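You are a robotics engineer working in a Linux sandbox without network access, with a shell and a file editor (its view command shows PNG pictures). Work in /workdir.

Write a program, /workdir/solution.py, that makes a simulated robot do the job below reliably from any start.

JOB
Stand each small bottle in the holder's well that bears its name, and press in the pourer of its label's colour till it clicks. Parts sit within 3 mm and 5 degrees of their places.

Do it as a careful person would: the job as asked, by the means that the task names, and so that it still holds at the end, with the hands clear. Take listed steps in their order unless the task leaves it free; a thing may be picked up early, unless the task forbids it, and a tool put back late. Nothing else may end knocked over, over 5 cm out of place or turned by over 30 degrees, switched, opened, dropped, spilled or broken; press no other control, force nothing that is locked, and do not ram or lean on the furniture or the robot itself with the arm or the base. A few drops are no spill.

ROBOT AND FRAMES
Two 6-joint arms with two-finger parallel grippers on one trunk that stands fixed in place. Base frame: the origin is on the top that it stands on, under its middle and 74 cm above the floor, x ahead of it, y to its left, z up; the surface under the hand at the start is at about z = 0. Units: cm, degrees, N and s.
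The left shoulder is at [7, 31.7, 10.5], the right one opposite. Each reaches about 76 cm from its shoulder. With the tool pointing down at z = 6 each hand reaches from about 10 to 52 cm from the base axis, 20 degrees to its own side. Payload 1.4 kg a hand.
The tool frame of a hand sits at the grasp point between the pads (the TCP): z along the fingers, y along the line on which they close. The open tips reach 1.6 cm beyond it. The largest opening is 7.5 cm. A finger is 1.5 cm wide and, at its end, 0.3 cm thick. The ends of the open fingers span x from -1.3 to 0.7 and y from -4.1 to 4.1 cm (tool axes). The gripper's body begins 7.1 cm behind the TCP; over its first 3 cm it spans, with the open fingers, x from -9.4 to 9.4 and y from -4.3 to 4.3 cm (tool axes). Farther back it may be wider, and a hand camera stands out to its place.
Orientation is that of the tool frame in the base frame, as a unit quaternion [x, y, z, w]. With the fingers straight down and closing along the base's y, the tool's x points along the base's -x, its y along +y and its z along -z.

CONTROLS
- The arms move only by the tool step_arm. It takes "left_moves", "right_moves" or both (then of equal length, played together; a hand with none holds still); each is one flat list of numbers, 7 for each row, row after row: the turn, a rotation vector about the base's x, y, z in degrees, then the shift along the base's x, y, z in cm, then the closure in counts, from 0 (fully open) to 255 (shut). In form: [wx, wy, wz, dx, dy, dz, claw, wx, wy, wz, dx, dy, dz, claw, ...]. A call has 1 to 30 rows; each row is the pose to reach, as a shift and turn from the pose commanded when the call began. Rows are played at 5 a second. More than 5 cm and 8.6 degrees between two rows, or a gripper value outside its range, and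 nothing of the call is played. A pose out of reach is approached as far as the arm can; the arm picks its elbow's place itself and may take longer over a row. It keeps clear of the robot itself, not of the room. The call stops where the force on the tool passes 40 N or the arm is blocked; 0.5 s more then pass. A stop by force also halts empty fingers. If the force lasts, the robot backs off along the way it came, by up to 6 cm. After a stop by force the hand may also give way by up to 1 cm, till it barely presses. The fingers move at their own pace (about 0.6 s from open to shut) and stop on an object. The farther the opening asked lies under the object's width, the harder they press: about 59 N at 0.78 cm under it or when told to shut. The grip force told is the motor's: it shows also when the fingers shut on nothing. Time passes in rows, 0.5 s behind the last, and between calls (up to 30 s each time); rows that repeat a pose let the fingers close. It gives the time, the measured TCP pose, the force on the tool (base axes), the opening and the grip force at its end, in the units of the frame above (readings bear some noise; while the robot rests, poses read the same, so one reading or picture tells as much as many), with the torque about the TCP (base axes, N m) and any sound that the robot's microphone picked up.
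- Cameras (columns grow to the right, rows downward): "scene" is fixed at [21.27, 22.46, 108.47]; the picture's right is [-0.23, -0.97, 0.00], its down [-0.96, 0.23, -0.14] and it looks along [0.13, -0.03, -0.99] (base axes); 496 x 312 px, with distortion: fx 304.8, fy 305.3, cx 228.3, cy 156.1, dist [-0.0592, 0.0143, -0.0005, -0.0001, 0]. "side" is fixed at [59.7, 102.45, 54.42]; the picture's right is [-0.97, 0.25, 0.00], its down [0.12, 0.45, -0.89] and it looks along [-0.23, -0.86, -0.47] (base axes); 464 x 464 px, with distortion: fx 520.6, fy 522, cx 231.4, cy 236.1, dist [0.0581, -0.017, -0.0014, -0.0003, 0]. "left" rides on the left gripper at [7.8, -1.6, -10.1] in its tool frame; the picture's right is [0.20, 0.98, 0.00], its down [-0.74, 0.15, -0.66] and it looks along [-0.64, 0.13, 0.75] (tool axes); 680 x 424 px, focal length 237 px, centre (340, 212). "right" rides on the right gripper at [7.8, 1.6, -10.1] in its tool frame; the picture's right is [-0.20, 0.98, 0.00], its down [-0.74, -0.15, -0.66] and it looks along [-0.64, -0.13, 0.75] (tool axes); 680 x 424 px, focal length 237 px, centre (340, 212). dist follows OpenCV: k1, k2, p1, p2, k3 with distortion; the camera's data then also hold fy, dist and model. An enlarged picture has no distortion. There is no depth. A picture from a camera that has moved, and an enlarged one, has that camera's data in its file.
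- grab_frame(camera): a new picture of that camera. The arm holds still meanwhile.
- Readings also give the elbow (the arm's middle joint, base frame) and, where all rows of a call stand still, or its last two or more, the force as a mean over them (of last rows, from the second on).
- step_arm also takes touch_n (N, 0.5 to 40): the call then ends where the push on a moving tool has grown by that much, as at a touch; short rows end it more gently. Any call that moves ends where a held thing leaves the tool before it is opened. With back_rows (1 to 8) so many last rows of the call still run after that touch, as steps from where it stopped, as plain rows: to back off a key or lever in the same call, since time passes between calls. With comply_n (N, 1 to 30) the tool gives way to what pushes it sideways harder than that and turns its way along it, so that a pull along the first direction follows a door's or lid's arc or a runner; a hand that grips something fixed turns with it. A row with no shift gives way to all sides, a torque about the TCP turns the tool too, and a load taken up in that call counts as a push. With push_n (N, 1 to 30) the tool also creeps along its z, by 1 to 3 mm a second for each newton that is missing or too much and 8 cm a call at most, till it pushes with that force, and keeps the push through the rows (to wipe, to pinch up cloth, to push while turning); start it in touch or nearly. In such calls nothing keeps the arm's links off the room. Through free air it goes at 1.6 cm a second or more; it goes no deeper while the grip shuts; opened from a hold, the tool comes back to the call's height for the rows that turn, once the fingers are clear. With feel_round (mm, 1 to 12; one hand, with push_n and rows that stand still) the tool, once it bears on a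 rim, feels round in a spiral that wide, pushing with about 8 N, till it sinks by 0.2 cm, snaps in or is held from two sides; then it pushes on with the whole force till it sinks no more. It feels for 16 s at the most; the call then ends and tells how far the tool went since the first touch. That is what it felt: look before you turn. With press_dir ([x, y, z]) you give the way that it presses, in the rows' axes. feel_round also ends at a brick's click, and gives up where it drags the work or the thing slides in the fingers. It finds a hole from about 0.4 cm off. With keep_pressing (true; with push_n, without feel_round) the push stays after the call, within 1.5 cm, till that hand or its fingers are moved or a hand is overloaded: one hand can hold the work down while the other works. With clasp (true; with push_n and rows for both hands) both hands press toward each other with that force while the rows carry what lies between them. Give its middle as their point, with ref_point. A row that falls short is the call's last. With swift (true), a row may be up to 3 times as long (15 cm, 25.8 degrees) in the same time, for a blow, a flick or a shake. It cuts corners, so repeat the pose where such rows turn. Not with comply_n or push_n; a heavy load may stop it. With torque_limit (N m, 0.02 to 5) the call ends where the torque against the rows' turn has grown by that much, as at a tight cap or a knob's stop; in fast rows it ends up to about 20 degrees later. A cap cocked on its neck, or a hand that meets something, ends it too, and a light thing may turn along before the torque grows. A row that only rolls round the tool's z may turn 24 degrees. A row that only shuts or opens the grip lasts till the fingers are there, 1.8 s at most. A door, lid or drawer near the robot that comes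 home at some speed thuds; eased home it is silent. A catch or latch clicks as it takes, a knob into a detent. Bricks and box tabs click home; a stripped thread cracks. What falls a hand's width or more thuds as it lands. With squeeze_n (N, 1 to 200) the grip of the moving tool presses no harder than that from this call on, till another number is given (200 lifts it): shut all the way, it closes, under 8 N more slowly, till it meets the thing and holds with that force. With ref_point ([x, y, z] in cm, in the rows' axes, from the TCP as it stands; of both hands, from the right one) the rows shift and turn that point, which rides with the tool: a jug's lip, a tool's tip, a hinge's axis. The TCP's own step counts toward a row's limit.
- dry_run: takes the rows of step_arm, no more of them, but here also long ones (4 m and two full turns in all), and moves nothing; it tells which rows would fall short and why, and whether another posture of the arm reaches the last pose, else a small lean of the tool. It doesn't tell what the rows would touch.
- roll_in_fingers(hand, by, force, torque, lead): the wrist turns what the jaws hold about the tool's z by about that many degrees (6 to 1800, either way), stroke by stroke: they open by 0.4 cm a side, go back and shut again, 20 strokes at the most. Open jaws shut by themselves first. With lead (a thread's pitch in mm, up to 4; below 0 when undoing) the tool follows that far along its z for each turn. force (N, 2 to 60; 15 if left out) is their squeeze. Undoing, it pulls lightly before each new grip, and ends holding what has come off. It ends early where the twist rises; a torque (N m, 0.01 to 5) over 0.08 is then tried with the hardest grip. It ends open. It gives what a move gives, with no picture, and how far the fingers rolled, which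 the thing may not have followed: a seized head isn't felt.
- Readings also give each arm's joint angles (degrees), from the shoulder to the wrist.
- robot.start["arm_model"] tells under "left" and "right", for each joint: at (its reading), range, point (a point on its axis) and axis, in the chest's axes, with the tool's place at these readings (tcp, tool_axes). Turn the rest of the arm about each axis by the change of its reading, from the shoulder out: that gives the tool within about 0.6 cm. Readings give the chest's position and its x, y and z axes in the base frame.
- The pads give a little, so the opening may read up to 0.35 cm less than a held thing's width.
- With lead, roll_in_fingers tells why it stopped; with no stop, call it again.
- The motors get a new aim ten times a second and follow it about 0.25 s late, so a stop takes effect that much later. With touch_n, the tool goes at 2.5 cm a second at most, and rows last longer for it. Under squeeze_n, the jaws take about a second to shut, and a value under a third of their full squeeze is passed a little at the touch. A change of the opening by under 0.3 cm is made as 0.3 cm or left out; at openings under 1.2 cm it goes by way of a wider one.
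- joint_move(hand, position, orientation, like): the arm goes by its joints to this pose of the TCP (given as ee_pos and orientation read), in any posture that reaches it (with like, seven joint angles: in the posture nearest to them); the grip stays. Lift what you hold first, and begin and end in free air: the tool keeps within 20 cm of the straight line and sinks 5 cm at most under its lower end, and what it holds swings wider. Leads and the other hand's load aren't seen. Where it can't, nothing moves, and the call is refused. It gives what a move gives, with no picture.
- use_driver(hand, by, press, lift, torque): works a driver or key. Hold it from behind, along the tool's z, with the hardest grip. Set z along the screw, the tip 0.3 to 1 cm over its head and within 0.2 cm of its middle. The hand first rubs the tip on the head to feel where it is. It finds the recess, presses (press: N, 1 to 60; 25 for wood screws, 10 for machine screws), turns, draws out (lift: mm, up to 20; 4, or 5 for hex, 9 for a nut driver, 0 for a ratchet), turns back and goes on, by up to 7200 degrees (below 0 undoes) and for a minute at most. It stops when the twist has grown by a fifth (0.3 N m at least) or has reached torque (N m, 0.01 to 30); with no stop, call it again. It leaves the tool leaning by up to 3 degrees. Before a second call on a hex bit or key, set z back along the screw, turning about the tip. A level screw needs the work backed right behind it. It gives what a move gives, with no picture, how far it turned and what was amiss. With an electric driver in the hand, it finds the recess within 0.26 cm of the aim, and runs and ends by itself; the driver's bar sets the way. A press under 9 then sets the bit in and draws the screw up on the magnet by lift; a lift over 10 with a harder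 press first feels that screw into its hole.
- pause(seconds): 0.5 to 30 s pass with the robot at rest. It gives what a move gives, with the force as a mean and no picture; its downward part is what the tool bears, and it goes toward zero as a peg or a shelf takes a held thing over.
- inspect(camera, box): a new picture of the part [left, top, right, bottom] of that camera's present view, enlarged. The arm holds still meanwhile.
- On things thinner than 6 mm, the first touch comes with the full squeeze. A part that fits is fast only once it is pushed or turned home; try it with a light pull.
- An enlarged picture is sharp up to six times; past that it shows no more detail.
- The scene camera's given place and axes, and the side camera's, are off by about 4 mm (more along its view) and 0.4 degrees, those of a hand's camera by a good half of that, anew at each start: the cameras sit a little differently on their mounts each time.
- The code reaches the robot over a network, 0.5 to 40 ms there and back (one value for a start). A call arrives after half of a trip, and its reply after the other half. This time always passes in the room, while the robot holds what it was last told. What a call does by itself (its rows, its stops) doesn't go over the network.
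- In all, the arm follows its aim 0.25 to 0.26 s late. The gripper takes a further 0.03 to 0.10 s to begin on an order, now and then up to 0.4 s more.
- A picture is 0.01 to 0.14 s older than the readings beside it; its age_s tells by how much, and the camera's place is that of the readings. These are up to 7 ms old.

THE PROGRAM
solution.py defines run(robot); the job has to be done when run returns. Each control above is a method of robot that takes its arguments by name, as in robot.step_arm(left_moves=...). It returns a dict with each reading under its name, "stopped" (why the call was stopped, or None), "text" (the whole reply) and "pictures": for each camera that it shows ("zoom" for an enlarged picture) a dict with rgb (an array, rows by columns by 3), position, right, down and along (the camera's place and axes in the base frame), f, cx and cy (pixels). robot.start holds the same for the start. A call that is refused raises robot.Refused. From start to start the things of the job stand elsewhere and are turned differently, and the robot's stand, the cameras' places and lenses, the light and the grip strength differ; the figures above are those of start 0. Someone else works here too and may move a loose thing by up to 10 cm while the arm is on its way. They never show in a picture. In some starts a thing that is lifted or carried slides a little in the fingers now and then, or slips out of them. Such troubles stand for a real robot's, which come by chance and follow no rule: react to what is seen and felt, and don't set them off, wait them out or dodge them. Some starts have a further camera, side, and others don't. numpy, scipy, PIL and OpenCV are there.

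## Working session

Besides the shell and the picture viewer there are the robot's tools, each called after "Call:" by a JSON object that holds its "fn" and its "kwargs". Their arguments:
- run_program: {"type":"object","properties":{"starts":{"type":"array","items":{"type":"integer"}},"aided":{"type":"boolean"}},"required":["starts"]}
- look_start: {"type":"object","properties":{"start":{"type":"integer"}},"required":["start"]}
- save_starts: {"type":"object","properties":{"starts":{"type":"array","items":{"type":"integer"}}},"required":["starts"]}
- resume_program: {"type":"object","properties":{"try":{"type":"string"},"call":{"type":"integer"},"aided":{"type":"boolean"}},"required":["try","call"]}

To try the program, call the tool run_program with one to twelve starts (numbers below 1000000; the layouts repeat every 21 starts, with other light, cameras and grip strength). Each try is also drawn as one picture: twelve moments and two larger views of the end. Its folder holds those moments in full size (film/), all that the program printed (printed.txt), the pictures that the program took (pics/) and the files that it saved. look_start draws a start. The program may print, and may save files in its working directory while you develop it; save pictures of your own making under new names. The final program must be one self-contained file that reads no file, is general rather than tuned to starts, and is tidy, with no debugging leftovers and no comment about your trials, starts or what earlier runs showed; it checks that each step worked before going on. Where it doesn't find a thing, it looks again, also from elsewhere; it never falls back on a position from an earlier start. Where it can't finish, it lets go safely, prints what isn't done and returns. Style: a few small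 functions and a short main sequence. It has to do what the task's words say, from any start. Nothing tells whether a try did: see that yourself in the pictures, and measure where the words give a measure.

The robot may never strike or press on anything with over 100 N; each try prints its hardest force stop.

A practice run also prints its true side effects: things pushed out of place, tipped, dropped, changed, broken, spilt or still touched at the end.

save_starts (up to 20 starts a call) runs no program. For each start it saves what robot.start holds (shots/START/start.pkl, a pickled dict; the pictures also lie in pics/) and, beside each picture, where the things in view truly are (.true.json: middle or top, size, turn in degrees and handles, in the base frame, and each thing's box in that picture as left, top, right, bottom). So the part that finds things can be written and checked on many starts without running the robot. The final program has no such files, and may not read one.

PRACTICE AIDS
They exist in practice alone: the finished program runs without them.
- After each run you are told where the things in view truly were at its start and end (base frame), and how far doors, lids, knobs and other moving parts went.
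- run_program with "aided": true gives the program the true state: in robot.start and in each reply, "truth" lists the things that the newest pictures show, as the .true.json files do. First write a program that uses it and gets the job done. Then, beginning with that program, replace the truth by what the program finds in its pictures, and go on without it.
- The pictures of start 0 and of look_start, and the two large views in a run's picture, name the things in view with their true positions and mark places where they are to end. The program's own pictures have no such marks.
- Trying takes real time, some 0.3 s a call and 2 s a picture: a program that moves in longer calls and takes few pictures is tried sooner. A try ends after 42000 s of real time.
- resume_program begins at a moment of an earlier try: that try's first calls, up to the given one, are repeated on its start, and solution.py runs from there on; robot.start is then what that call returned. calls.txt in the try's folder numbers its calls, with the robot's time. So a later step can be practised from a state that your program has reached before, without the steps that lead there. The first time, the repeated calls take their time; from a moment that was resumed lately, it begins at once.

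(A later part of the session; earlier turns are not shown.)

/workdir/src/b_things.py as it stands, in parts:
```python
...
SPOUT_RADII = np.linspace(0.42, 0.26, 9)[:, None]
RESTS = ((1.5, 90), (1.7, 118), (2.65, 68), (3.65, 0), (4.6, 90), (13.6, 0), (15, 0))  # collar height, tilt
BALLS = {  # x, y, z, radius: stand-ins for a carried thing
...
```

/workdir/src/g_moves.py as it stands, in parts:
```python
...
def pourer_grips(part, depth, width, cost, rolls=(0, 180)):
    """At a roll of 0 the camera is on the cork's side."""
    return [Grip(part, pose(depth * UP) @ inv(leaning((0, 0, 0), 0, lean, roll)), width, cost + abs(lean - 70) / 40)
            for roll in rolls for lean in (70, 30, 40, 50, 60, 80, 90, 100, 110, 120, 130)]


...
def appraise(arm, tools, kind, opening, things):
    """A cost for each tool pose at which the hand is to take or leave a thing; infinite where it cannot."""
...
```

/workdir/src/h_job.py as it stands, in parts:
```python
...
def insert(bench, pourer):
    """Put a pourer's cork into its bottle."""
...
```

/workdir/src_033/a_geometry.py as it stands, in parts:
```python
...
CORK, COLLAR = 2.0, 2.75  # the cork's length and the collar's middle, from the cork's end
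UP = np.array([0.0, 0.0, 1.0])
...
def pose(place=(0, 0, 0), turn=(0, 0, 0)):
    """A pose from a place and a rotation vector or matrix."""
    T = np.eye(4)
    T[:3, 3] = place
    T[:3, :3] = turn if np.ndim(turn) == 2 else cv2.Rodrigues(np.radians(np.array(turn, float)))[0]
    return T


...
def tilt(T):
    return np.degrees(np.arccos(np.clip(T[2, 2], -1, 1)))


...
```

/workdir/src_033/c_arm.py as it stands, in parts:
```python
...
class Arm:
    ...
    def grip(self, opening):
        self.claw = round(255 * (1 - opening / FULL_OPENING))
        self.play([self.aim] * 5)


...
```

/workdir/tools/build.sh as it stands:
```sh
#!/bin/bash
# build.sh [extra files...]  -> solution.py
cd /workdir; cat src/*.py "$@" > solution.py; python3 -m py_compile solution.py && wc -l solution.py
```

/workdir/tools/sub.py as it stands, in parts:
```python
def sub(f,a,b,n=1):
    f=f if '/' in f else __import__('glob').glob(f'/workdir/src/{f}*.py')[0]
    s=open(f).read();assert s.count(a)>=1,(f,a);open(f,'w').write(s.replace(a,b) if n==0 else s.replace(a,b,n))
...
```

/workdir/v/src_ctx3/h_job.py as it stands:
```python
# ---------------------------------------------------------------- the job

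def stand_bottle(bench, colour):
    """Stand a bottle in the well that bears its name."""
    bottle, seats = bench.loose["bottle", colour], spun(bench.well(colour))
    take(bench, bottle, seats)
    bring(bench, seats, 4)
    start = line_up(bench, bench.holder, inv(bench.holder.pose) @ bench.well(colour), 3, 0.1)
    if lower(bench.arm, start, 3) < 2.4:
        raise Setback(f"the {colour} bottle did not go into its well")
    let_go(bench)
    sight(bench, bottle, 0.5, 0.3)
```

```bash
cd /workdir; cat src/g_moves.py src/h_job.py
```

```text
# ---------------------------------------------------------------- taking and setting down

BACK = {"bottle": 8, "pourer": 6}  # how far the hand stands off before and after a hold
WEIGHT = {"bottle": 3, "pourer": 0.2}
PLAY = {"bottle": 0.1, "pourer": 0.08}  # how well a thing is lined up with its place
MARGINS = {"bottle": (1.05,), "pourer": (1.1, 0.6, 0.3)}  # between an open finger and the thing

# A way to hold a thing: a round part's pose in the thing's frame and in the tool's, its width, and a cost.
Grip = namedtuple("Grip", "part held width cost")


def pourer_grips(part, depth, width, cost, rolls=(0, 180)):
    """At a roll of 0 the camera is on the cork's side."""
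    return [Grip(part, pose(depth * UP) @ inv(leaning((0, 0, 0), 0, lean, roll)), width, cost + abs(lean - 70) / 40)
            for roll in rolls for lean in (70, 30, 40, 50, 60, 80, 90, 100, 110, 120, 130)]


BOTTLE_GRIPS = [Grip(pose(height * UP), inv(leaning((0, 0, 0), 0, lean)), width, cost + abs(lean - 28) / 40)
                for height, width, cost in ((6.6, 5.4, 0), (11, 2.5, 2)) for lean in (28, 12, 20, 36, 44, 52, 60, 68)]
FALLEN_GRIPS = [Grip(pose(height * UP), inv(leaning((0, 0, 0), 0, lean, roll)), width, cost + abs(lean - 52) / 40)
                for height, width, cost in ((5, 5.4, 0), (6.6, 5.4, 0.3), (11, 2.5, 6)) for roll in (180, 0)
                for lean in (52, 44, 60, 68, 90, 105, 120)]
CORK_IN_SIGHT = pourer_grips(pose(COLLAR * UP), 0.6, 3, 0, [0]) + pourer_grips(pose(COLLAR * UP), 1.1, 3, 1, [0])
POURER_GRIPS = (CORK_IN_SIGHT + pourer_grips(pose(COLLAR * UP), 0.6, 3, 0, [180])
                + pourer_grips(pose(COLLAR * UP), 1.1, 3, 1, [180]) + pourer_grips(pose(0.9 * UP), 1.0, 1.5, 2)
                + pourer_grips(pose((0.25, 0, 5.2), (0, 16, 0)), 0.9, 0.7, 4)
                + pourer_grips(pose((0.8, 0, 6.6), (0, 28, 0)), 1.0, 0.6, 4.5)
                + pourer_grips(pose((0.8, 0, 6.6), (0, 28, 0)), 1.3, 0.6, 9))
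ASTRIDE = [Grip(pose(6.1 * UP), pose((0, aside, 0)) @ inv(leaning((0, 0, 0), 0, lean, roll)), 1.2 + 2 * abs(aside),
                abs(lean - 10) / 5 + 4 * abs(aside))  # the tips are 1 cm over the collar
           for aside in (0, -0.55, 0.55) for lean in (4, 10, 16, 22, 28, 36) for roll in range(-90, 91, 30)]
Grasp = namedtuple("Grasp", "cost grip tool opening", defaults=(np.inf, None, None, None))


def spun(T, angles=range(0, 360, 10)):
    """Poses of a round thing turned about its axis; at 0 its x points as far down as it can."""
    y = unit(np.cross(T[:3, 2], [0.02, 0, -1]))
    return pose(T[:3, 3], np.c_[np.cross(y, T[:3, 2]), y, T[:3, 2]]) @ np.array([pose(turn=a * UP) for a in angles])


def appraise(arm, tools, kind, opening, things):
    """A cost for each tool pose at which the hand is to take or leave a thing; infinite where it cannot."""
    ways = [tools @ pose(-back * UP) for back in (0, 1, 3, BACK[kind])] + [raised(tools, 2), raised(tools, 4)]
    qs = np.array([arm.solve(way) for way in ways])
    costs, able = np.full(len(tools), np.inf), (slack(qs) > -2).all(0) & (np.abs(qs - qs[0]).max((0, 2)) < 50)
    able[able] = arm.clearance(qs[0, able], [TABLE], opening) > 0.15
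    if able.any():
        qs = qs[:, able]
        room = arm.clearance(qs.reshape(-1, 6), things, opening).reshape(len(ways), -1).min(0)
        strain = (2 * ramp(slack(qs[0]), 12, 0) + 4 * ramp(slack(qs).min(0), 6, -2)
                  + (qs[0, :, 4] / 50) ** 2 + (qs[0, :, 5] / 120) ** 2)
        costs[able] = np.where(room > -0.25, 1.5 * ramp(room, 2, 0) + 8 * ramp(room, 0.5, -0.25) + strain, np.inf)
    return costs


def choose_grasp(arm, thing, grips, others, destinations=None, inertia=0):
    """The best way to take a thing so that it can be left at one of the destinations.

    inertia is the cost of turning the hand away from where it stands.
    """
    best, margins = Grasp(), MARGINS[thing.kind]
    for grip in sorted(grips, key=lambda grip: grip.cost):
        if grip.cost >= best.cost:
            break
        tools = spun(thing.pose @ grip.part) @ inv(grip.held)
        tools = tools[arm.clearance(arm.solve(tools), [thing], grip.width + 2 * margins[-1]) > 0.05]
        if not len(tools):
            continue
        costs = np.array([appraise(arm, tools, thing.kind, grip.width + 2 * m, others) + 0.5 / m for m in margins])
        costs += inertia * (np.degrees(Rotation.from_matrix((inv(arm.tool()) @ tools)[:, :3, :3]).magnitude()) > 15)
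        margin, tool = np.unravel_index(costs.argmin(), costs.shape)
        cost, held = grip.cost + costs.min(), inv(tools[tool]) @ thing.pose
        if cost < best.cost and destinations is not None:
            cost += appraise(arm, destinations @ inv(held), thing.kind, grip.width + 2, others).min()
        if cost < best.cost and all(arm.admits(tools[tool] @ pose(-back * UP)) for back in (0, BACK[thing.kind])):
            best = Grasp(cost, grip, tools[tool], grip.width + 2 * margins[margin])
    return best


def rest_on(holder, pourer, view):
    """A picture tells depth poorly: shift a pourer along the view, and tip it, till it is out of the wood."""
    points, radii = np.r_[SPOUT, [0.6 * UP]], np.r_[SPOUT_RADII[:, 0], 0.7]
    ray = unit(view.pose[:3, 3] - pourer.middle())

    def changed(x):
        return moved(pourer, np.r_[0.3 * x[0] * ray, 4 * np.cross(ray, x[1:])])

    def misses(x):
        return np.r_[x, 20 * np.minimum(distance(holder, apply(changed(x), points)) - radii, 0)]

    pourer.pose = changed(least_squares(misses, np.zeros(4)).x)


def refine(bench, thing, spread):
    """Correct a thing's pose, its neighbours' and the hand's by a look; gives the views and its outlines' shares."""
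    arm, spreads = bench.arm, {bench.holder: None}
    for other in bench.loose.values():
        if distance(other, thing.middle()) < 6:
            spreads[other] = (0.1, 0.1, 0.03, 0.1, 0.1, 0.1) if bench.placed(other) else (0.3, 0.3, 0.03, 0.1, 0.1, 2)
    if thing.kind == "bottle":
        spreads[thing] = (spread, spread, 0.03, 0.5, 0.5, 0.1 + spread * tilt(thing.pose) / 9)
    elif bench.placed(thing):
        spreads[thing] = (0.1, 0.1, 0.4, 3, 3, 0.1)
    elif thing.middle()[2] < 2:
        spreads[thing] = (spread, spread, 0.03, 0.5, 0.5, 10 * spread)
    else:
        spreads[thing] = (spread, spread, spread, 3, 3, 0.1 + tilt(thing.pose) / 10)
    views = hand_views(arm, (thing.middle(), spread + (6.5 if thing.kind == "bottle" else 4.5)))
    for view, corners, side in itertools.product(views, FINGER_SHADOWS, (-1, 1)):
        view.cover(apply(arm.tool(), (corners + [0, arm.opening / 2, 0]) * [1, side, 1]))
    return views, look(arm, views, spreads, (0.25, 0.4), 1.5 * spread)[0][thing].max(0)


def sight(bench, thing, spread):
    """Look at a thing from close by, and seek it round about if it does not fit; gives the views."""
    placed = bench.placed(thing)
    views, (body, end) = refine(bench, thing, spread)
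    if not placed and (body < 0.35 or thing.kind == "pourer" and end < 0.35 and spread > 0.3):
        places = GRID[norm((GRID - thing.middle())[..., :2], axis=-1) < (12 if body < 0.35 else 2)]
        rival, sureness = SPOTTERS[thing.kind](views, thing.colour, places, bench.around(thing, TABLE))
        if sureness > 0.15 and (body < 0.35 or np.diff(pourer_match(views + bench.views, thing.colour,
                                                                    np.array([thing.pose, rival.pose]))) > 0.5):
            thing.pose, thing.votes = rival.pose, 0
            views, (body, end) = refine(bench, thing, 0.5)
    if body < 0.35:
        raise Setback(f"the {thing} is not where it was")
    if thing.kind == "pourer":
        rest_on(bench.holder, thing, views[0])
    return views


def reach_for(bench, thing, grips, destinations=None):
    """Put the open fingers round a thing, looking at it again on the way; gives the grip."""
    arm, stand_off = bench.arm, pose(-BACK[thing.kind] * UP)
    for attempt in range(5):
        _, grip, tool, opening = choose_grasp(arm, thing, grips, bench.around(thing, TABLE), destinations, attempt)
        if not grip:
            raise NoWay(f"there is no way to reach the {thing}")
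        arm.grip(opening)
        miss = gap(arm.tool(), tool @ stand_off)
        if attempt and norm(miss[:3]) < 3 and norm(miss[3:]) < 16:
            break
        travel(arm, arm.solve(tool @ stand_off), bench.around())
        views = sight(bench, thing, 0.7)
        if thing.kind == "pourer":
            turn_spout(views, thing)
    else:
        raise Setback(f"the hand found no good stand at the {thing}")
    arm.glide(tool @ pose(-2.5 * UP), 1.2)
    arm.settle(tool @ pose(-2.5 * UP), 0.25, 2)
    sight(bench, thing, 0.3)
    planned, tool = tool, aligned(tool @ grip.held, thing.pose @ grip.part) @ inv(grip.held)
    if norm(gap(planned, tool) * [1, 1, 1, 0.1, 0.1, 0.1]) > 1.3:
        raise Setback(f"the {thing} has moved")
    tight = opening - grip.width < 2
    for back in (2.5, 1.7, 0.9, 0) if tight else (2.5, 0):
        arm.settle(tool @ pose(-back * UP), 0.1 if tight else 0.2, 4)
    return grip


def take(bench, thing, grips, destinations):
    """Grip a thing and lift it."""
    arm = bench.arm
    grip = reach_for(bench, thing, grips, destinations)
    arm.grip(0)
    if arm.opening < 0.2 or abs(arm.opening - grip.width) > 0.6:
        raise Setback(f"the fingers missed the {thing}")
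    thing.pose = inv(arm.tool()) @ thing.pose
    thing.pose[1, 3] -= (thing.pose @ grip.part)[1, 3]
    arm.load, arm.burden = thing, WEIGHT[thing.kind]
    arm.glide(raised(arm.tool(), 4), 1)


def bring(bench, destinations, height, tolls=0):
    """Bring the load to hover over the best of the destinations, and give that one."""
    arm, load = bench.arm, bench.arm.load
    costs = appraise(arm, raised(destinations, 0.4) @ inv(load.pose), load.kind, arm.opening + 2, bench.around(TABLE))
    costs += tolls + norm((destinations - arm.held())[:, :2, 3], axis=1) / 40
    if not np.isfinite(costs.min()):
        raise Setback(f"the {load} cannot be brought to its place as it is held")
    goal = raised(destinations[costs.argmin()], height) @ inv(load.pose)
    if load.kind == "bottle" and tilt(arm.held()) < 30:
        carry(arm, goal, bench.around())
    else:
        travel(arm, arm.solve(goal), bench.around())
    return destinations[costs.argmin()]


def watch(bench, host, reach):
    """See how the load lies in the fingers, and where it is to go in; tells whether both were seen."""
    arm, load, before = bench.arm, bench.arm.load, bench.arm.load.pose
    doubt = 0.1 if host and host.kind == "bottle" else 0.3  # a level view tells depth worse than the joints do
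    spreads = {bench.holder: None, load: doubt * np.array([1, 0.25, 1, 4, 6, 4])}
    if host:
        spreads.setdefault(host, (0.05, 0.05, 0.02, 0.2, 0.2, 0.01))
    views = hand_views(arm, (apply(arm.held(), 5 * UP), 7) if load.kind == "bottle" else (apply(arm.held(), -UP), 5.5))
    shares = look(arm, views, spreads, (doubt, 2 * doubt), reach)[0]
    if shares[load].max() < 0.3:
        load.pose = before
    return min(shares[thing].max() for thing in (load, host or load)) >= 0.3


def line_up(bench, host, hover, within):
    """Hold the load at a pose in the host's frame, as the camera shows it; gives that pose in the base frame."""
    arm = bench.arm
    for attempt in range(6):
        if not watch(bench, host, 0.4 if attempt else 1.0) and not watch(bench, host, 1.5):
            raise Setback(f"the {arm.load} or its place is not seen")
        goal = aligned(arm.held(), host.pose @ hover)
        miss = gap(arm.held(), goal)
        if attempt and norm(miss * [1, 1, 0.3, 0.04, 0.04, 0]) < within * (1 + attempt / 4):
            break
        if norm(miss[:3]) > 0.7:
            arm.glide(goal @ inv(arm.load.pose), 1)
        arm.settle(goal, 0.7 * within, 4)
    return goal


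def lower(arm, start, depth, forces=()):
    """Lower the load from the pose start till it bears on something, and urge it on; gives how far it went."""
    for down in np.arange(0.4, depth + 1.3, 0.4):
        arm.settle(raised(start, -down), 0, 1, 0)
        gone = (start - arm.held())[2, 3]
        if gone > depth or down - gone > 0.6:
            break
    for force in forces:
        if gone < depth - 0.3:
            arm.bear(arm.solve(raised(start, -gone - 0.1) @ inv(arm.load.pose)), force)
            gone = (start - arm.held())[2, 3]
    return gone


def feed(bench, host, home, depth, enough):
    """Lower the load by depth into its home in the host, or till only enough is left, and let go of it.

    The camera is least sure along its view, so that is where the hand feels for the opening.
    """
    arm, load = bench.arm, bench.arm.load
    along = unit(apply(inv(host.pose) @ arm.tool(), arm.lens[:3, 3]) - home[:3, 3]) * [-1, -1, 0]
    for offset in (-0.05, 0.25, -0.35, 0.55, -0.65):
        start = line_up(bench, host, pose(depth * UP + offset * unit(along)) @ home, PLAY[load.kind])
        if lower(arm, start, depth - 0.1, (3, 5, 6, 6)) > depth - enough:
            arm.bear(arm.q, 0)
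            watch(bench, host, 0.6)
            x, y, z = (arm.held() - host.pose @ home)[:3, 3]
            if np.hypot(x, y) < 0.9 and z < enough:
                return let_go(bench, raised(host.pose @ home, z if load.kind == "pourer" else 0))
        arm.burden = WEIGHT[load.kind]
        arm.glide(raised(start, 0.3) @ inv(load.pose), 0.5)
    raise Setback(f"the {load} did not go in")


def let_go(bench, place):
    """Open the fingers, draw the hand back and see that the load stays at its place."""
    arm, load = bench.arm, bench.arm.load
    arm.bear(arm.q, 0)
    load.pose, arm.load = aligned(arm.held(), place), None
    arm.grip(min(arm.opening + 2.2, FULL_OPENING))
    arm.glide(arm.tool() @ pose(-BACK[load.kind] * UP))
    sight(bench, load, 0.5)


def free_places(bench, thing, lying):
    """Poses in which a thing can be left on the table, and what it will cost to take it from there."""
    arm, others = bench.arm, bench.around(thing, TABLE) + bench.full_wells()
    rest, grip, yaws, size = {("pourer", True): (LYING["pourer"], CORK_IN_SIGHT[0], (-85, 0, 85), 4.5),
                              ("bottle", True): (LYING["bottle"], FALLEN_GRIPS[0], (-100, 180, 100), 8),
                              ("bottle", False): (pose(), BOTTLE_GRIPS[0], (-85, 0, 85), 4.5)}[thing.kind, lying]
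    spots = apply(bench.holder.pose, cuboid(range(-39, 40, 3), range(-21, 16, 3), [0]))
    ahead = unit((spots - arm.base[:3, 3])[:, :2]) @ unit((bench.holder.pose - arm.base)[:2, 3])
    spots = spots[(ahead > 0.35) & (norm(spots, axis=1) > 19) & (norm((spots - arm.base[:3, 3])[:, :2], axis=1) > 20)]
    room = np.min([distance(other, spots + UP) for other in others], 0) - size
    poses = np.array([pose(spot, (heading_of(arm, spot) + yaw) * UP) @ rest for spot in spots for yaw in yaws])
    costs = appraise(arm, poses @ grip.part @ inv(grip.held), thing.kind, grip.width + 2.2, others).reshape(-1, 3)
    costs += np.where(room > 0, 5 * ramp(room, 5.5, 0) + norm(spots - thing.pose[:3, 3], axis=1) / 40, np.inf)[:, None]
    best = [3 * spot + way for way in range(3) for spot in np.argsort(costs[:, way])[:6] if costs[spot, way] < np.inf]
    if not best:
        raise NoWay("there is no free place on the table")
    return np.concatenate([spun(T, range(0, 360, 15)) for T in poses[best]]), np.repeat(costs.ravel()[best], 24)


# ---------------------------------------------------------------- the job

def set_aside(bench, thing, lying=False):
    """Leave a thing at a free place on the table; a bottle upright, unless it is to lie."""
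    arm, (places, costs) = bench.arm, free_places(bench, thing, lying or thing.kind == "pourer")
    if not arm.load:
        grips = POURER_GRIPS if thing.kind == "pourer" else FALLEN_GRIPS if fallen(thing) else BOTTLE_GRIPS
        take(bench, thing, grips, places)
    drops = (0, 0.8, 1.6)
    place = bring(bench, np.concatenate([raised(places, drop) for drop in drops]), 3,
                  np.concatenate([costs + 6 * drop for drop in drops]))
    watch(bench, None, 1.0)
    start = aligned(arm.held(), raised(place, 1))
    arm.glide(start @ inv(thing.pose), 1)
    lower(arm, start, 0.8)
    thing.votes = 0
    let_go(bench, raised(place, places[0, 2, 3] - place[2, 3]))


def turn_round(bench, bottle):
    """Lay a fallen bottle with its mouth toward the arm, which can then stand it up."""
    set_aside(bench, bottle, lying=True)


def stand(bench, bottle):
    """Stand a bottle in the well that bears its name."""
    well = bench.well(bottle.colour)
    take(bench, bottle, BOTTLE_GRIPS, spun(well))
    bring(bench, spun(well), 4)
    feed(bench, bench.holder, inv(bench.holder.pose) @ well, HOLDER_TOP - WELL_FLOOR + 0.6, 0.7)


def insert(bench, pourer):
    """Put a pourer's cork into its bottle."""
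    bottle = bench.loose["bottle", pourer.colour]
    bottle.pose = bench.well(bottle.colour)
    take(bench, pourer, CORK_IN_SIGHT, spun(bottle.pose @ SEAT))
    bring(bench, spun(bottle.pose @ SEAT), CORK + 2)
    feed(bench, bottle, SEAT, CORK + 0.4, 1.2)


def press(bench, pourer):
    """Press on a pourer's collar, on both sides of its spout, a little harder each time till it clicks."""
    arm, seat = bench.arm, bench.loose["bottle", pourer.colour].pose @ SEAT
    grip = reach_for(bench, pourer, ASTRIDE)
    arm.grip(grip.width + 0.2)
    touch = pose(apply(seat, 5.1 * UP), arm.tool()[:3, :3]) @ pose(-grip.held[:3, 3])
    arm.glide(touch, 0.5)
    q = arm.solve(raised(touch, -0.2))
    for force in range(6, 43, 4):
        arm.bear(q, force)
        if bench.clicked(pourer):
            break
    arm.bear(q, 0)
    pourer.pose = aligned(pourer.pose, seat)
    arm.glide(raised(touch, 1))
    arm.grip(grip.width + 2.2)
    arm.glide(arm.tool() @ pose(-5 * UP))
    if not bench.clicked(pourer):
        raise Setback(f"the {pourer} did not click")
    sight(bench, pourer, 0.4)
    pourer.pose = aligned(pourer.pose, seat)


def awkward(bench, pourer):
    """Whether a pourer is in a well, or is much better set aside than taken straight to its bottle."""
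    arm, others, seats = bench.arm, bench.around(pourer, TABLE), spun(bench.well(pourer.colour) @ SEAT)
    if bench.in_well(pourer):
        return True
    straight = choose_grasp(arm, pourer, CORK_IN_SIGHT, others + bench.full_wells(), seats).cost
    return straight > 5 and straight >= choose_grasp(arm, pourer, POURER_GRIPS, others).cost + 4


def open_steps(bench):
    """The steps that are worth trying now, the most fitting first."""
    parts = [thing for thing in bench.loose.values() if thing.kind != "block"]
    astray = [thing for thing in parts if not bench.placed(thing)]
    for thing in astray:
        if awkward(bench, thing) if thing.kind == "pourer" else bench.in_well(thing):
            yield set_aside, thing
    for thing in parts:
        if thing not in astray:
            if thing.kind == "pourer" and not bench.clicked(thing):
                yield press, thing
            continue
        if fallen(thing):
            yield from ((set_aside, thing), (turn_round, thing))
        elif thing.kind == "bottle" and not any(bench.in_well(other, [thing.colour]) for other in astray):
            yield stand, thing
        if thing.kind == "pourer" and bench.placed(bench.loose.get(("bottle", thing.colour))):
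            yield insert, thing
        for other in sorted(astray, key=lambda other: distance(other, thing.middle()))[1:]:
            if distance(other, thing.middle()) < 8:
                yield set_aside, other


def back_out(bench):
    """Leave what is still held at a free place, or at least on what is under it, and draw the open hand back."""
    arm = bench.arm
    if arm.load and arm.opening > 0.2 and "left the tool" not in str(arm.reply["stopped"]):
        with suppress(Setback):
            arm.glide(raised(arm.tool(), 2.5), 1)
        for lying in (False, False, True):
            with suppress(Setback):
                if arm.load:
                    return set_aside(bench, arm.load, lying and tilt(arm.held()) > 45)
        with suppress(Setback):
            if arm.load and arm.opening > 0.2:
                lower(arm, arm.held(), 20)
    if arm.load:
        arm.load.pose, arm.load = arm.held(), None
    with suppress(Setback):
        arm.bear(arm.q, 0)
        arm.grip(min(arm.opening + 3.5, FULL_OPENING))
        for _ in range(2):
            arm.glide(arm.tool() @ pose(-3 * UP))


def recover(bench, doubted):
    """After a setback: get the hand empty and clear, and look at everything anew."""
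    for _ in range(3):
        back_out(bench)
        with suppress(Setback):
            return bench.survey(doubted)
    raise Setback("the hand cannot get clear to look round")


def advance(bench, tries):
    """Do the first open step that can be done; tells whether there was one."""
    for step, thing in open_steps(bench):
        if tries[step, str(thing)] < 5:
            try:
                step(bench, thing)
            except NoWay:
                continue
            except Setback as setback:
                print(f"Setback: {setback}.")
                recover(bench, thing)
            tries[step, str(thing)] += 1
            return True
    return False


def undone(bench):
    """What is still missing from the job."""
    for colour in COLOURS:
        bottle, pourer = (bench.loose.get((kind, colour)) for kind in ("bottle", "pourer"))
        if not bench.placed(bottle):
            yield f"the {colour} bottle is not in its well"
        if not (bench.placed(pourer) and bench.clicked(pourer)):
            yield f"the {colour} pourer has not clicked into its bottle"


def work(bench):
    """Look round and do what can be done, three times at most; then raise the hand."""
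    for _ in range(3):
        tries = Counter()
        bench.survey()
        while advance(bench, tries):
            pass
        if not any(undone(bench)):
            break
    travel(bench.arm, lookout(bench.arm, heading_of(bench.arm, bench.holder.pose[:3, 3])), bench.around())


def run(robot):
    bench = Bench(robot)
    try:
        bench.prepare()
        work(bench)
    except Setback as setback:
        print(f"Stopped: {setback}.")
    for lack in undone(bench):
        print(f"Not done: {lack}.")
```

```bash
cd /workdir; rm -rf src_035; cp -r src src_035; cat tools/sub.py; python3 - <<'E'
import sys
sys.path.insert(0,'tools')
from sub import *
sub('g',"""        costs = np.array([appraise(arm, tools, thing.kind, grip.width + 2 * m, others) + 0.5 / m for m in margins])
""","""        costs = np.array([appraise(arm, tools, thing.kind, grip.width + 2 * margin, others) for margin in margins])
        costs = np.maximum(costs, costs[-1]) + 0.5 / np.array(margins)[:, None]  # they need room to shut, too
""")
sub('g',"""                + pourer_grips(pose(COLLAR * UP), 1.1, 3, 1, [180]) + pourer_grips(pose(0.9 * UP), 1.0, 1.5, 2)
                + pourer_grips(pose((0.25, 0, 5.2), (0, 16, 0)), 0.9, 0.7, 4)
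                + pourer_grips(pose((0.8, 0, 6.6), (0, 28, 0)), 1.0, 0.6, 4.5)
                + pourer_grips(pose((0.8, 0, 6.6), (0, 28, 0)), 1.3, 0.6, 9))
""","""                + pourer_grips(pose(COLLAR * UP), 1.1, 3, 1, [180]) + pourer_grips(pose(0.9 * UP), 1.0, 1.5, 2)
                + pourer_grips(SPOUT_ROOT, 0.4, 0.7, 3.2) + pourer_grips(SPOUT_ROOT, 0.9, 0.7, 4)
                + pourer_grips(SPOUT_END, 0.4, 0.6, 3.7) + pourer_grips(SPOUT_END, 1.0, 0.6, 4.5)
                + pourer_grips(SPOUT_END, 1.3, 0.6, 9))
""")
sub('g',"""CORK_IN_SIGHT = pourer""","""SPOUT_ROOT, SPOUT_END = pose((0.25, 0, 5.2), (0, 16, 0)), pose((0.8, 0, 6.6), (0, 28, 0))
CORK_IN_SIGHT = pourer""")
sub('g',"""        spreads[thing] = (spread, spread, spread, 3, 3, 0.1 + tilt(thing.pose) / 10)
""","""        spreads[thing] = (spread, spread, 0.15, 2, 2, 0.1 + tilt(thing.pose) / 10)
""")
E
cat exp/dev.py exp/trace.py; cat tools/sum.sh; ls runs; df -h . | tail -1
```

```text
def sub(f,a,b,n=1):
    f=f if '/' in f else __import__('glob').glob(f'/workdir/src/{f}*.py')[0]
    s=open(f).read();assert s.count(a)>=1,(f,a);open(f,'w').write(s.replace(a,b) if n==0 else s.replace(a,b,n))
def between(f,a,b,new):
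    f=f if '/' in f else __import__('glob').glob(f'/workdir/src/{f}*.py')[0]
    s=open(f).read();i=s.index(a);j=s.index(b,i) if b else len(s);open(f,'w').write(s[:i]+new+s[j:])
# ---- dev helpers
import time, pickle, os
np.set_printoptions(precision=2,suppress=True,linewidth=170)
NAMES=dict(zip(('spiced','peach','basil','cacao'),COLOURS))
COUNT=[0]
def overlay(view,things,arm=None,k=1):
    im=cv2.resize((view.rgb[...,::-1]**.75*255).astype(np.uint8),None,fx=k,fy=k)
    for t in things:
        T=arm.tool()@t.pose if arm is not None and t is arm.load else t.pose
        for X,_,form,_ in outlines(t):
            L=apply(inv(view.pose)@T,X)
            if L[:,2].min()<1: continue
            h=view.pixels(L);A,B,_=borders(L,h,form);h=(h+.5)*k-.5
            for a,b in zip(h[A],h[B]):
                if np.abs(a).max()<5000 and np.abs(b).max()<5000:
                    for u in np.arange(0,1,6/max(norm(b-a),6)): cv2.circle(im,tuple(np.rint(a+u*(b-a)).astype(int)),0,(0,255,255),-1)
    return im
def dump(tag,views,things,arm=None):
    for i,v in enumerate(views):
        cv2.imwrite(f'd{COUNT[0]:03d}_{tag}_{i}.jpg',overlay(v,things,arm))
    COUNT[0]+=1
def true_things(reply):
    out={}
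    for t in reply['truth']:
        n=t['name'].split()
        if n[-1]=='bottle': out['bottle',NAMES[n[0]]]=t
        elif n[-1]=='pourer': out['pourer',n[0]]=t
        else: out[n[-1],None]=t
    return out
def tell(arm,tag):
    r=arm.reply
    extra={k:v for k,v in r.items() if not k.startswith(('left_','right_','chest')) and k not in('text','pictures','truth','t','stopped') and 'allow' not in k}
    print(f'{tag:14s} t={r["t"]} tool',arm.tool()[:3,3],'aim-q',arm.aim-arm.q,'F',arm.force,'open',arm.opening,extra or '')
class Counting:
    def __init__(s,r): s.r=r;s.n=0;s.pics=0;s.truth=None;s.seen=[];s.start=r.start;s.Refused=r.Refused;s.log=[]
    def __getattr__(s,k):
        f=getattr(s.r,k)
        def g(**kw):
            s.n+=1;s.pics+=k in('grab_frame','inspect');rep=f(**kw)
            if 'truth' in rep: s.truth=rep['truth'];s.seen=list({t['name']:t for t in s.seen+rep['truth']}.values())
            return rep
        return g
def save(bench,tag):
    r=bench.robot;bench.robot=bench.arm.robot=None;o=bench.overview;bench.overview=freeze([o])[0];rep=bench.arm.reply;bench.arm.reply={k:v for k,v in rep.items() if k!='pictures'}
    plain=lambda t:(t.kind,t.pose,t.colour)
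    d=dict(arm={k:v for k,v in bench.arm.__dict__.items() if k!='load'},load=bench.arm.load and (bench.arm.load.kind,bench.arm.load.colour),fixed=[plain(t) for t in bench.fixed],loose={k:plain(t) for k,t in bench.loose.items()},
       rest={k:v for k,v in bench.__dict__.items() if k not in('arm','fixed','loose','holder','top','views')})
    pickle.dump(d,open(f'state{r.n}.pkl','wb'));bench.robot=bench.arm.robot=r;bench.overview=o
    globals().get('log',print)('saved',r.n,tag)
def restore(robot,f):
    d=pickle.load(open(f,'rb')) if isinstance(f,str) else pickle.loads(f);b=Bench.__new__(Bench);b.__dict__.update(d['rest']);b.robot=robot;b.views=[]
    v=View.__new__(View);v.__dict__.update(b.overview);v.rgb=v.rgb.astype(np.float32)/255;v.clear=np.ones(v.rgb.shape[:2],np.uint8);b.overview=v
    b.arm=Arm.__new__(Arm);b.arm.__dict__.update(d['arm']);b.arm.robot=robot
    if robot is None: b.arm.admits=lambda tool:True
    b.fixed=[Thing(*t) for t in d['fixed']];b.holder=[t for t in b.fixed if t.kind=='holder'][0];b.loose={k:Thing(*t) for k,t in d['loose'].items()};b.arm.load=d['load'] and b.loose[d['load']]
    return b
def freeze(views):
    return [dict(v.__dict__,rgb=(v.rgb*255+.5).astype(np.uint8),blurred={},clear=None) for v in views]
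LOG=open('log.txt','w');LOOKS=open('looks.pkl','wb')
def log(*a): print(*a,file=LOG,flush=True)
_look=look
def look(arm,views,spreads,*a,**k):
    import sys;fr=sys._getframe(1);bench=fr.f_locals.get('bench')
    if len(views)>1:
        pickle.dump(dict(id=COUNT[0],by=fr.f_code.co_name,pics=arm.robot.pics,tool=arm.tool(),lens=arm.lens,q=arm.q,opening=arm.opening,views=[{k:v for k,v in w.__dict__.items() if k not in('rgb','blurred','clear')} for w in views],
           things=[(t.kind,t.pose,t.colour,spreads[t],t is arm.load) for t in spreads],args=a,truth=arm.robot.truth),LOOKS);LOOKS.flush()
    d0=arm.tool();p0={t:t.pose for t in spreads};sh,cov=_look(arm,views,spreads,*a,**k)
    log(f' look d{COUNT[0]:03d} hand',gap(d0,arm.tool()),*[f'| {t.kind[0]}{t.colour[0] if t.kind in("bottle","pourer") else ""} {sh[t].max(0)[:3] if t.kind!="holder" else sh[t].sum().round(1)} {gap(p0[t],t.pose) if spreads[t] is not None and spreads[t][3]>.15 else ""}' for t in spreads])
    if len(views)>1: dump('look',views[-1:],list(spreads),arm)
    else: COUNT[0]+=1
    return sh,cov
_play=Arm.play
def play(arm,aims,**k):
    try: _play(arm,aims,**k)
    finally:
        r=arm.reply;extra={k:v for k,v in r.items() if not k.startswith(('left_','right_','chest')) and k not in('text','pictures','truth','t') and v and 'allow' not in k}
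        log(f'{arm.robot.n} t={r["t"]} n{len(aims)} held',arm.held()[:3,3],'aim-q',arm.aim-arm.q,'F',arm.force,'op',arm.opening,extra or '')
Arm.play=play
def traced(f,keep=False):
    def g(*a,**k):
        t=time.time();log('>>',f.__name__,*[x for x in a if isinstance(x,Thing)])
        if keep: save(a[0],f.__name__)
        try: r=f(*a,**k)
        except Setback as e: log('!!',f.__name__,e);raise
        log('<<',f.__name__,f'{time.time()-t:.1f}s',r if np.isscalar(r) else (r.width,r.cost) if isinstance(r,Grip) else '');return r
    g.__name__=f.__name__
    return g
for n_ in ('reach_for','take','bring','line_up','lower','feed','let_go','calibrate'): globals()[n_]=traced(globals()[n_])
for n_ in ('set_aside','turn_round','stand','insert','press','back_out'): globals()[n_]=traced(globals()[n_],True)
_tour=Bench.tour
def tour(b,shift):
    vs=_tour(b,shift)
    pickle.dump(dict(id=COUNT[0],by='tour',pics=b.robot.pics,views=[{k:v for k,v in w.__dict__.items() if k not in('rgb','blurred','clear')} for w in vs],fixed=[(t.kind,t.pose,t.colour) for t in b.fixed],base=b.arm.base,truth=b.robot.seen),LOOKS);LOOKS.flush();b.robot.seen=[]
    return vs
Bench.tour=tour
_survey=Bench.survey
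def survey(b,*a):
    t=time.time();_survey(b,*a);log(f'== survey {time.time()-t:.0f}s',*[f'| {x} {x.middle().round(1)} {tilt(x.pose):.0f}' for x in b.loose.values()])
Bench.survey=survey
_run=run
def run(robot):
    t=time.time();robot=Counting(robot)
    try:
        if 'STATE' in globals():
            b=restore(robot,STATE);robot.n=RESUME;globals().get('resumed',work)(b)
        else: _run(robot)
    except Exception as e:
        import traceback;log(traceback.format_exc());print('CRASH',repr(e))
    finally: log(f'== end {time.time()-t:.0f}s {robot.n} calls')
#!/bin/bash
# sum.sh run... : one line per step
for d in "$@"; do echo "#### $d"; grep '^>> \(set_aside\|turn_round\|stand\|insert\|press\|back_out\)\|^!! \(set_aside\|turn_round\|stand\|insert\|press\|back_out\)\|^<< lower\|^== \|heard' $d/log.txt | sed 's/^<< lower [0-9.]*s \(.\{4\}\).*/ \1/; s/^== survey \([0-9]*s\).*/ [survey \1]/; s/^[0-9].*heard.: \(.*\)}/ \1/; s/^!! [a-z_]* / !!/; s/ pourer/P/g; s/ bottle/B/g' | cut -c1-110 | tr -d '\n' | sed 's/>>/ |/g'; echo; done
032_start49
032_start54
032_start56
032_start57
032_start60
032_start61
033_start56
033_start57
033_start63
033_start65
033_start66
033_start68
033_start69
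033_start71
033_start73
033_start77
033_start78
033_start79
034_start68
035_start56
035_start66
035_start77
035_start80
035_start81
035_start82
035_start84
035_start85
035_start86
035_start87
035_start89
035_start90
/dev/vda        252G  4.5G   77G   6% /
```

```bash
cd /workdir; python3 - <<'E'
import sys
sys.path.insert(0,'tools')
from sub import *
sub('b',"RESTS = ((1.5, 90), (1.7, 118), (2.65, 68), (3.65, 0), (4.6, 90), (13.6, 0), (15, 0))  # collar height, tilt",
"RESTS = (  # a pourer's collar height and tilt: on the table, in a well, on the block or holder, in a bottle\n    (1.5, 90), (1.7, 118), (2.1, 66), (2.65, 68), (3.65, 0), (4.6, 90), (13.6, 0), (15, 0))")
E
tools/build.sh exp/dev.py exp/trace.py; rm -rf runs/032_* runs/034_*
```

```text
1601 solution.py
```

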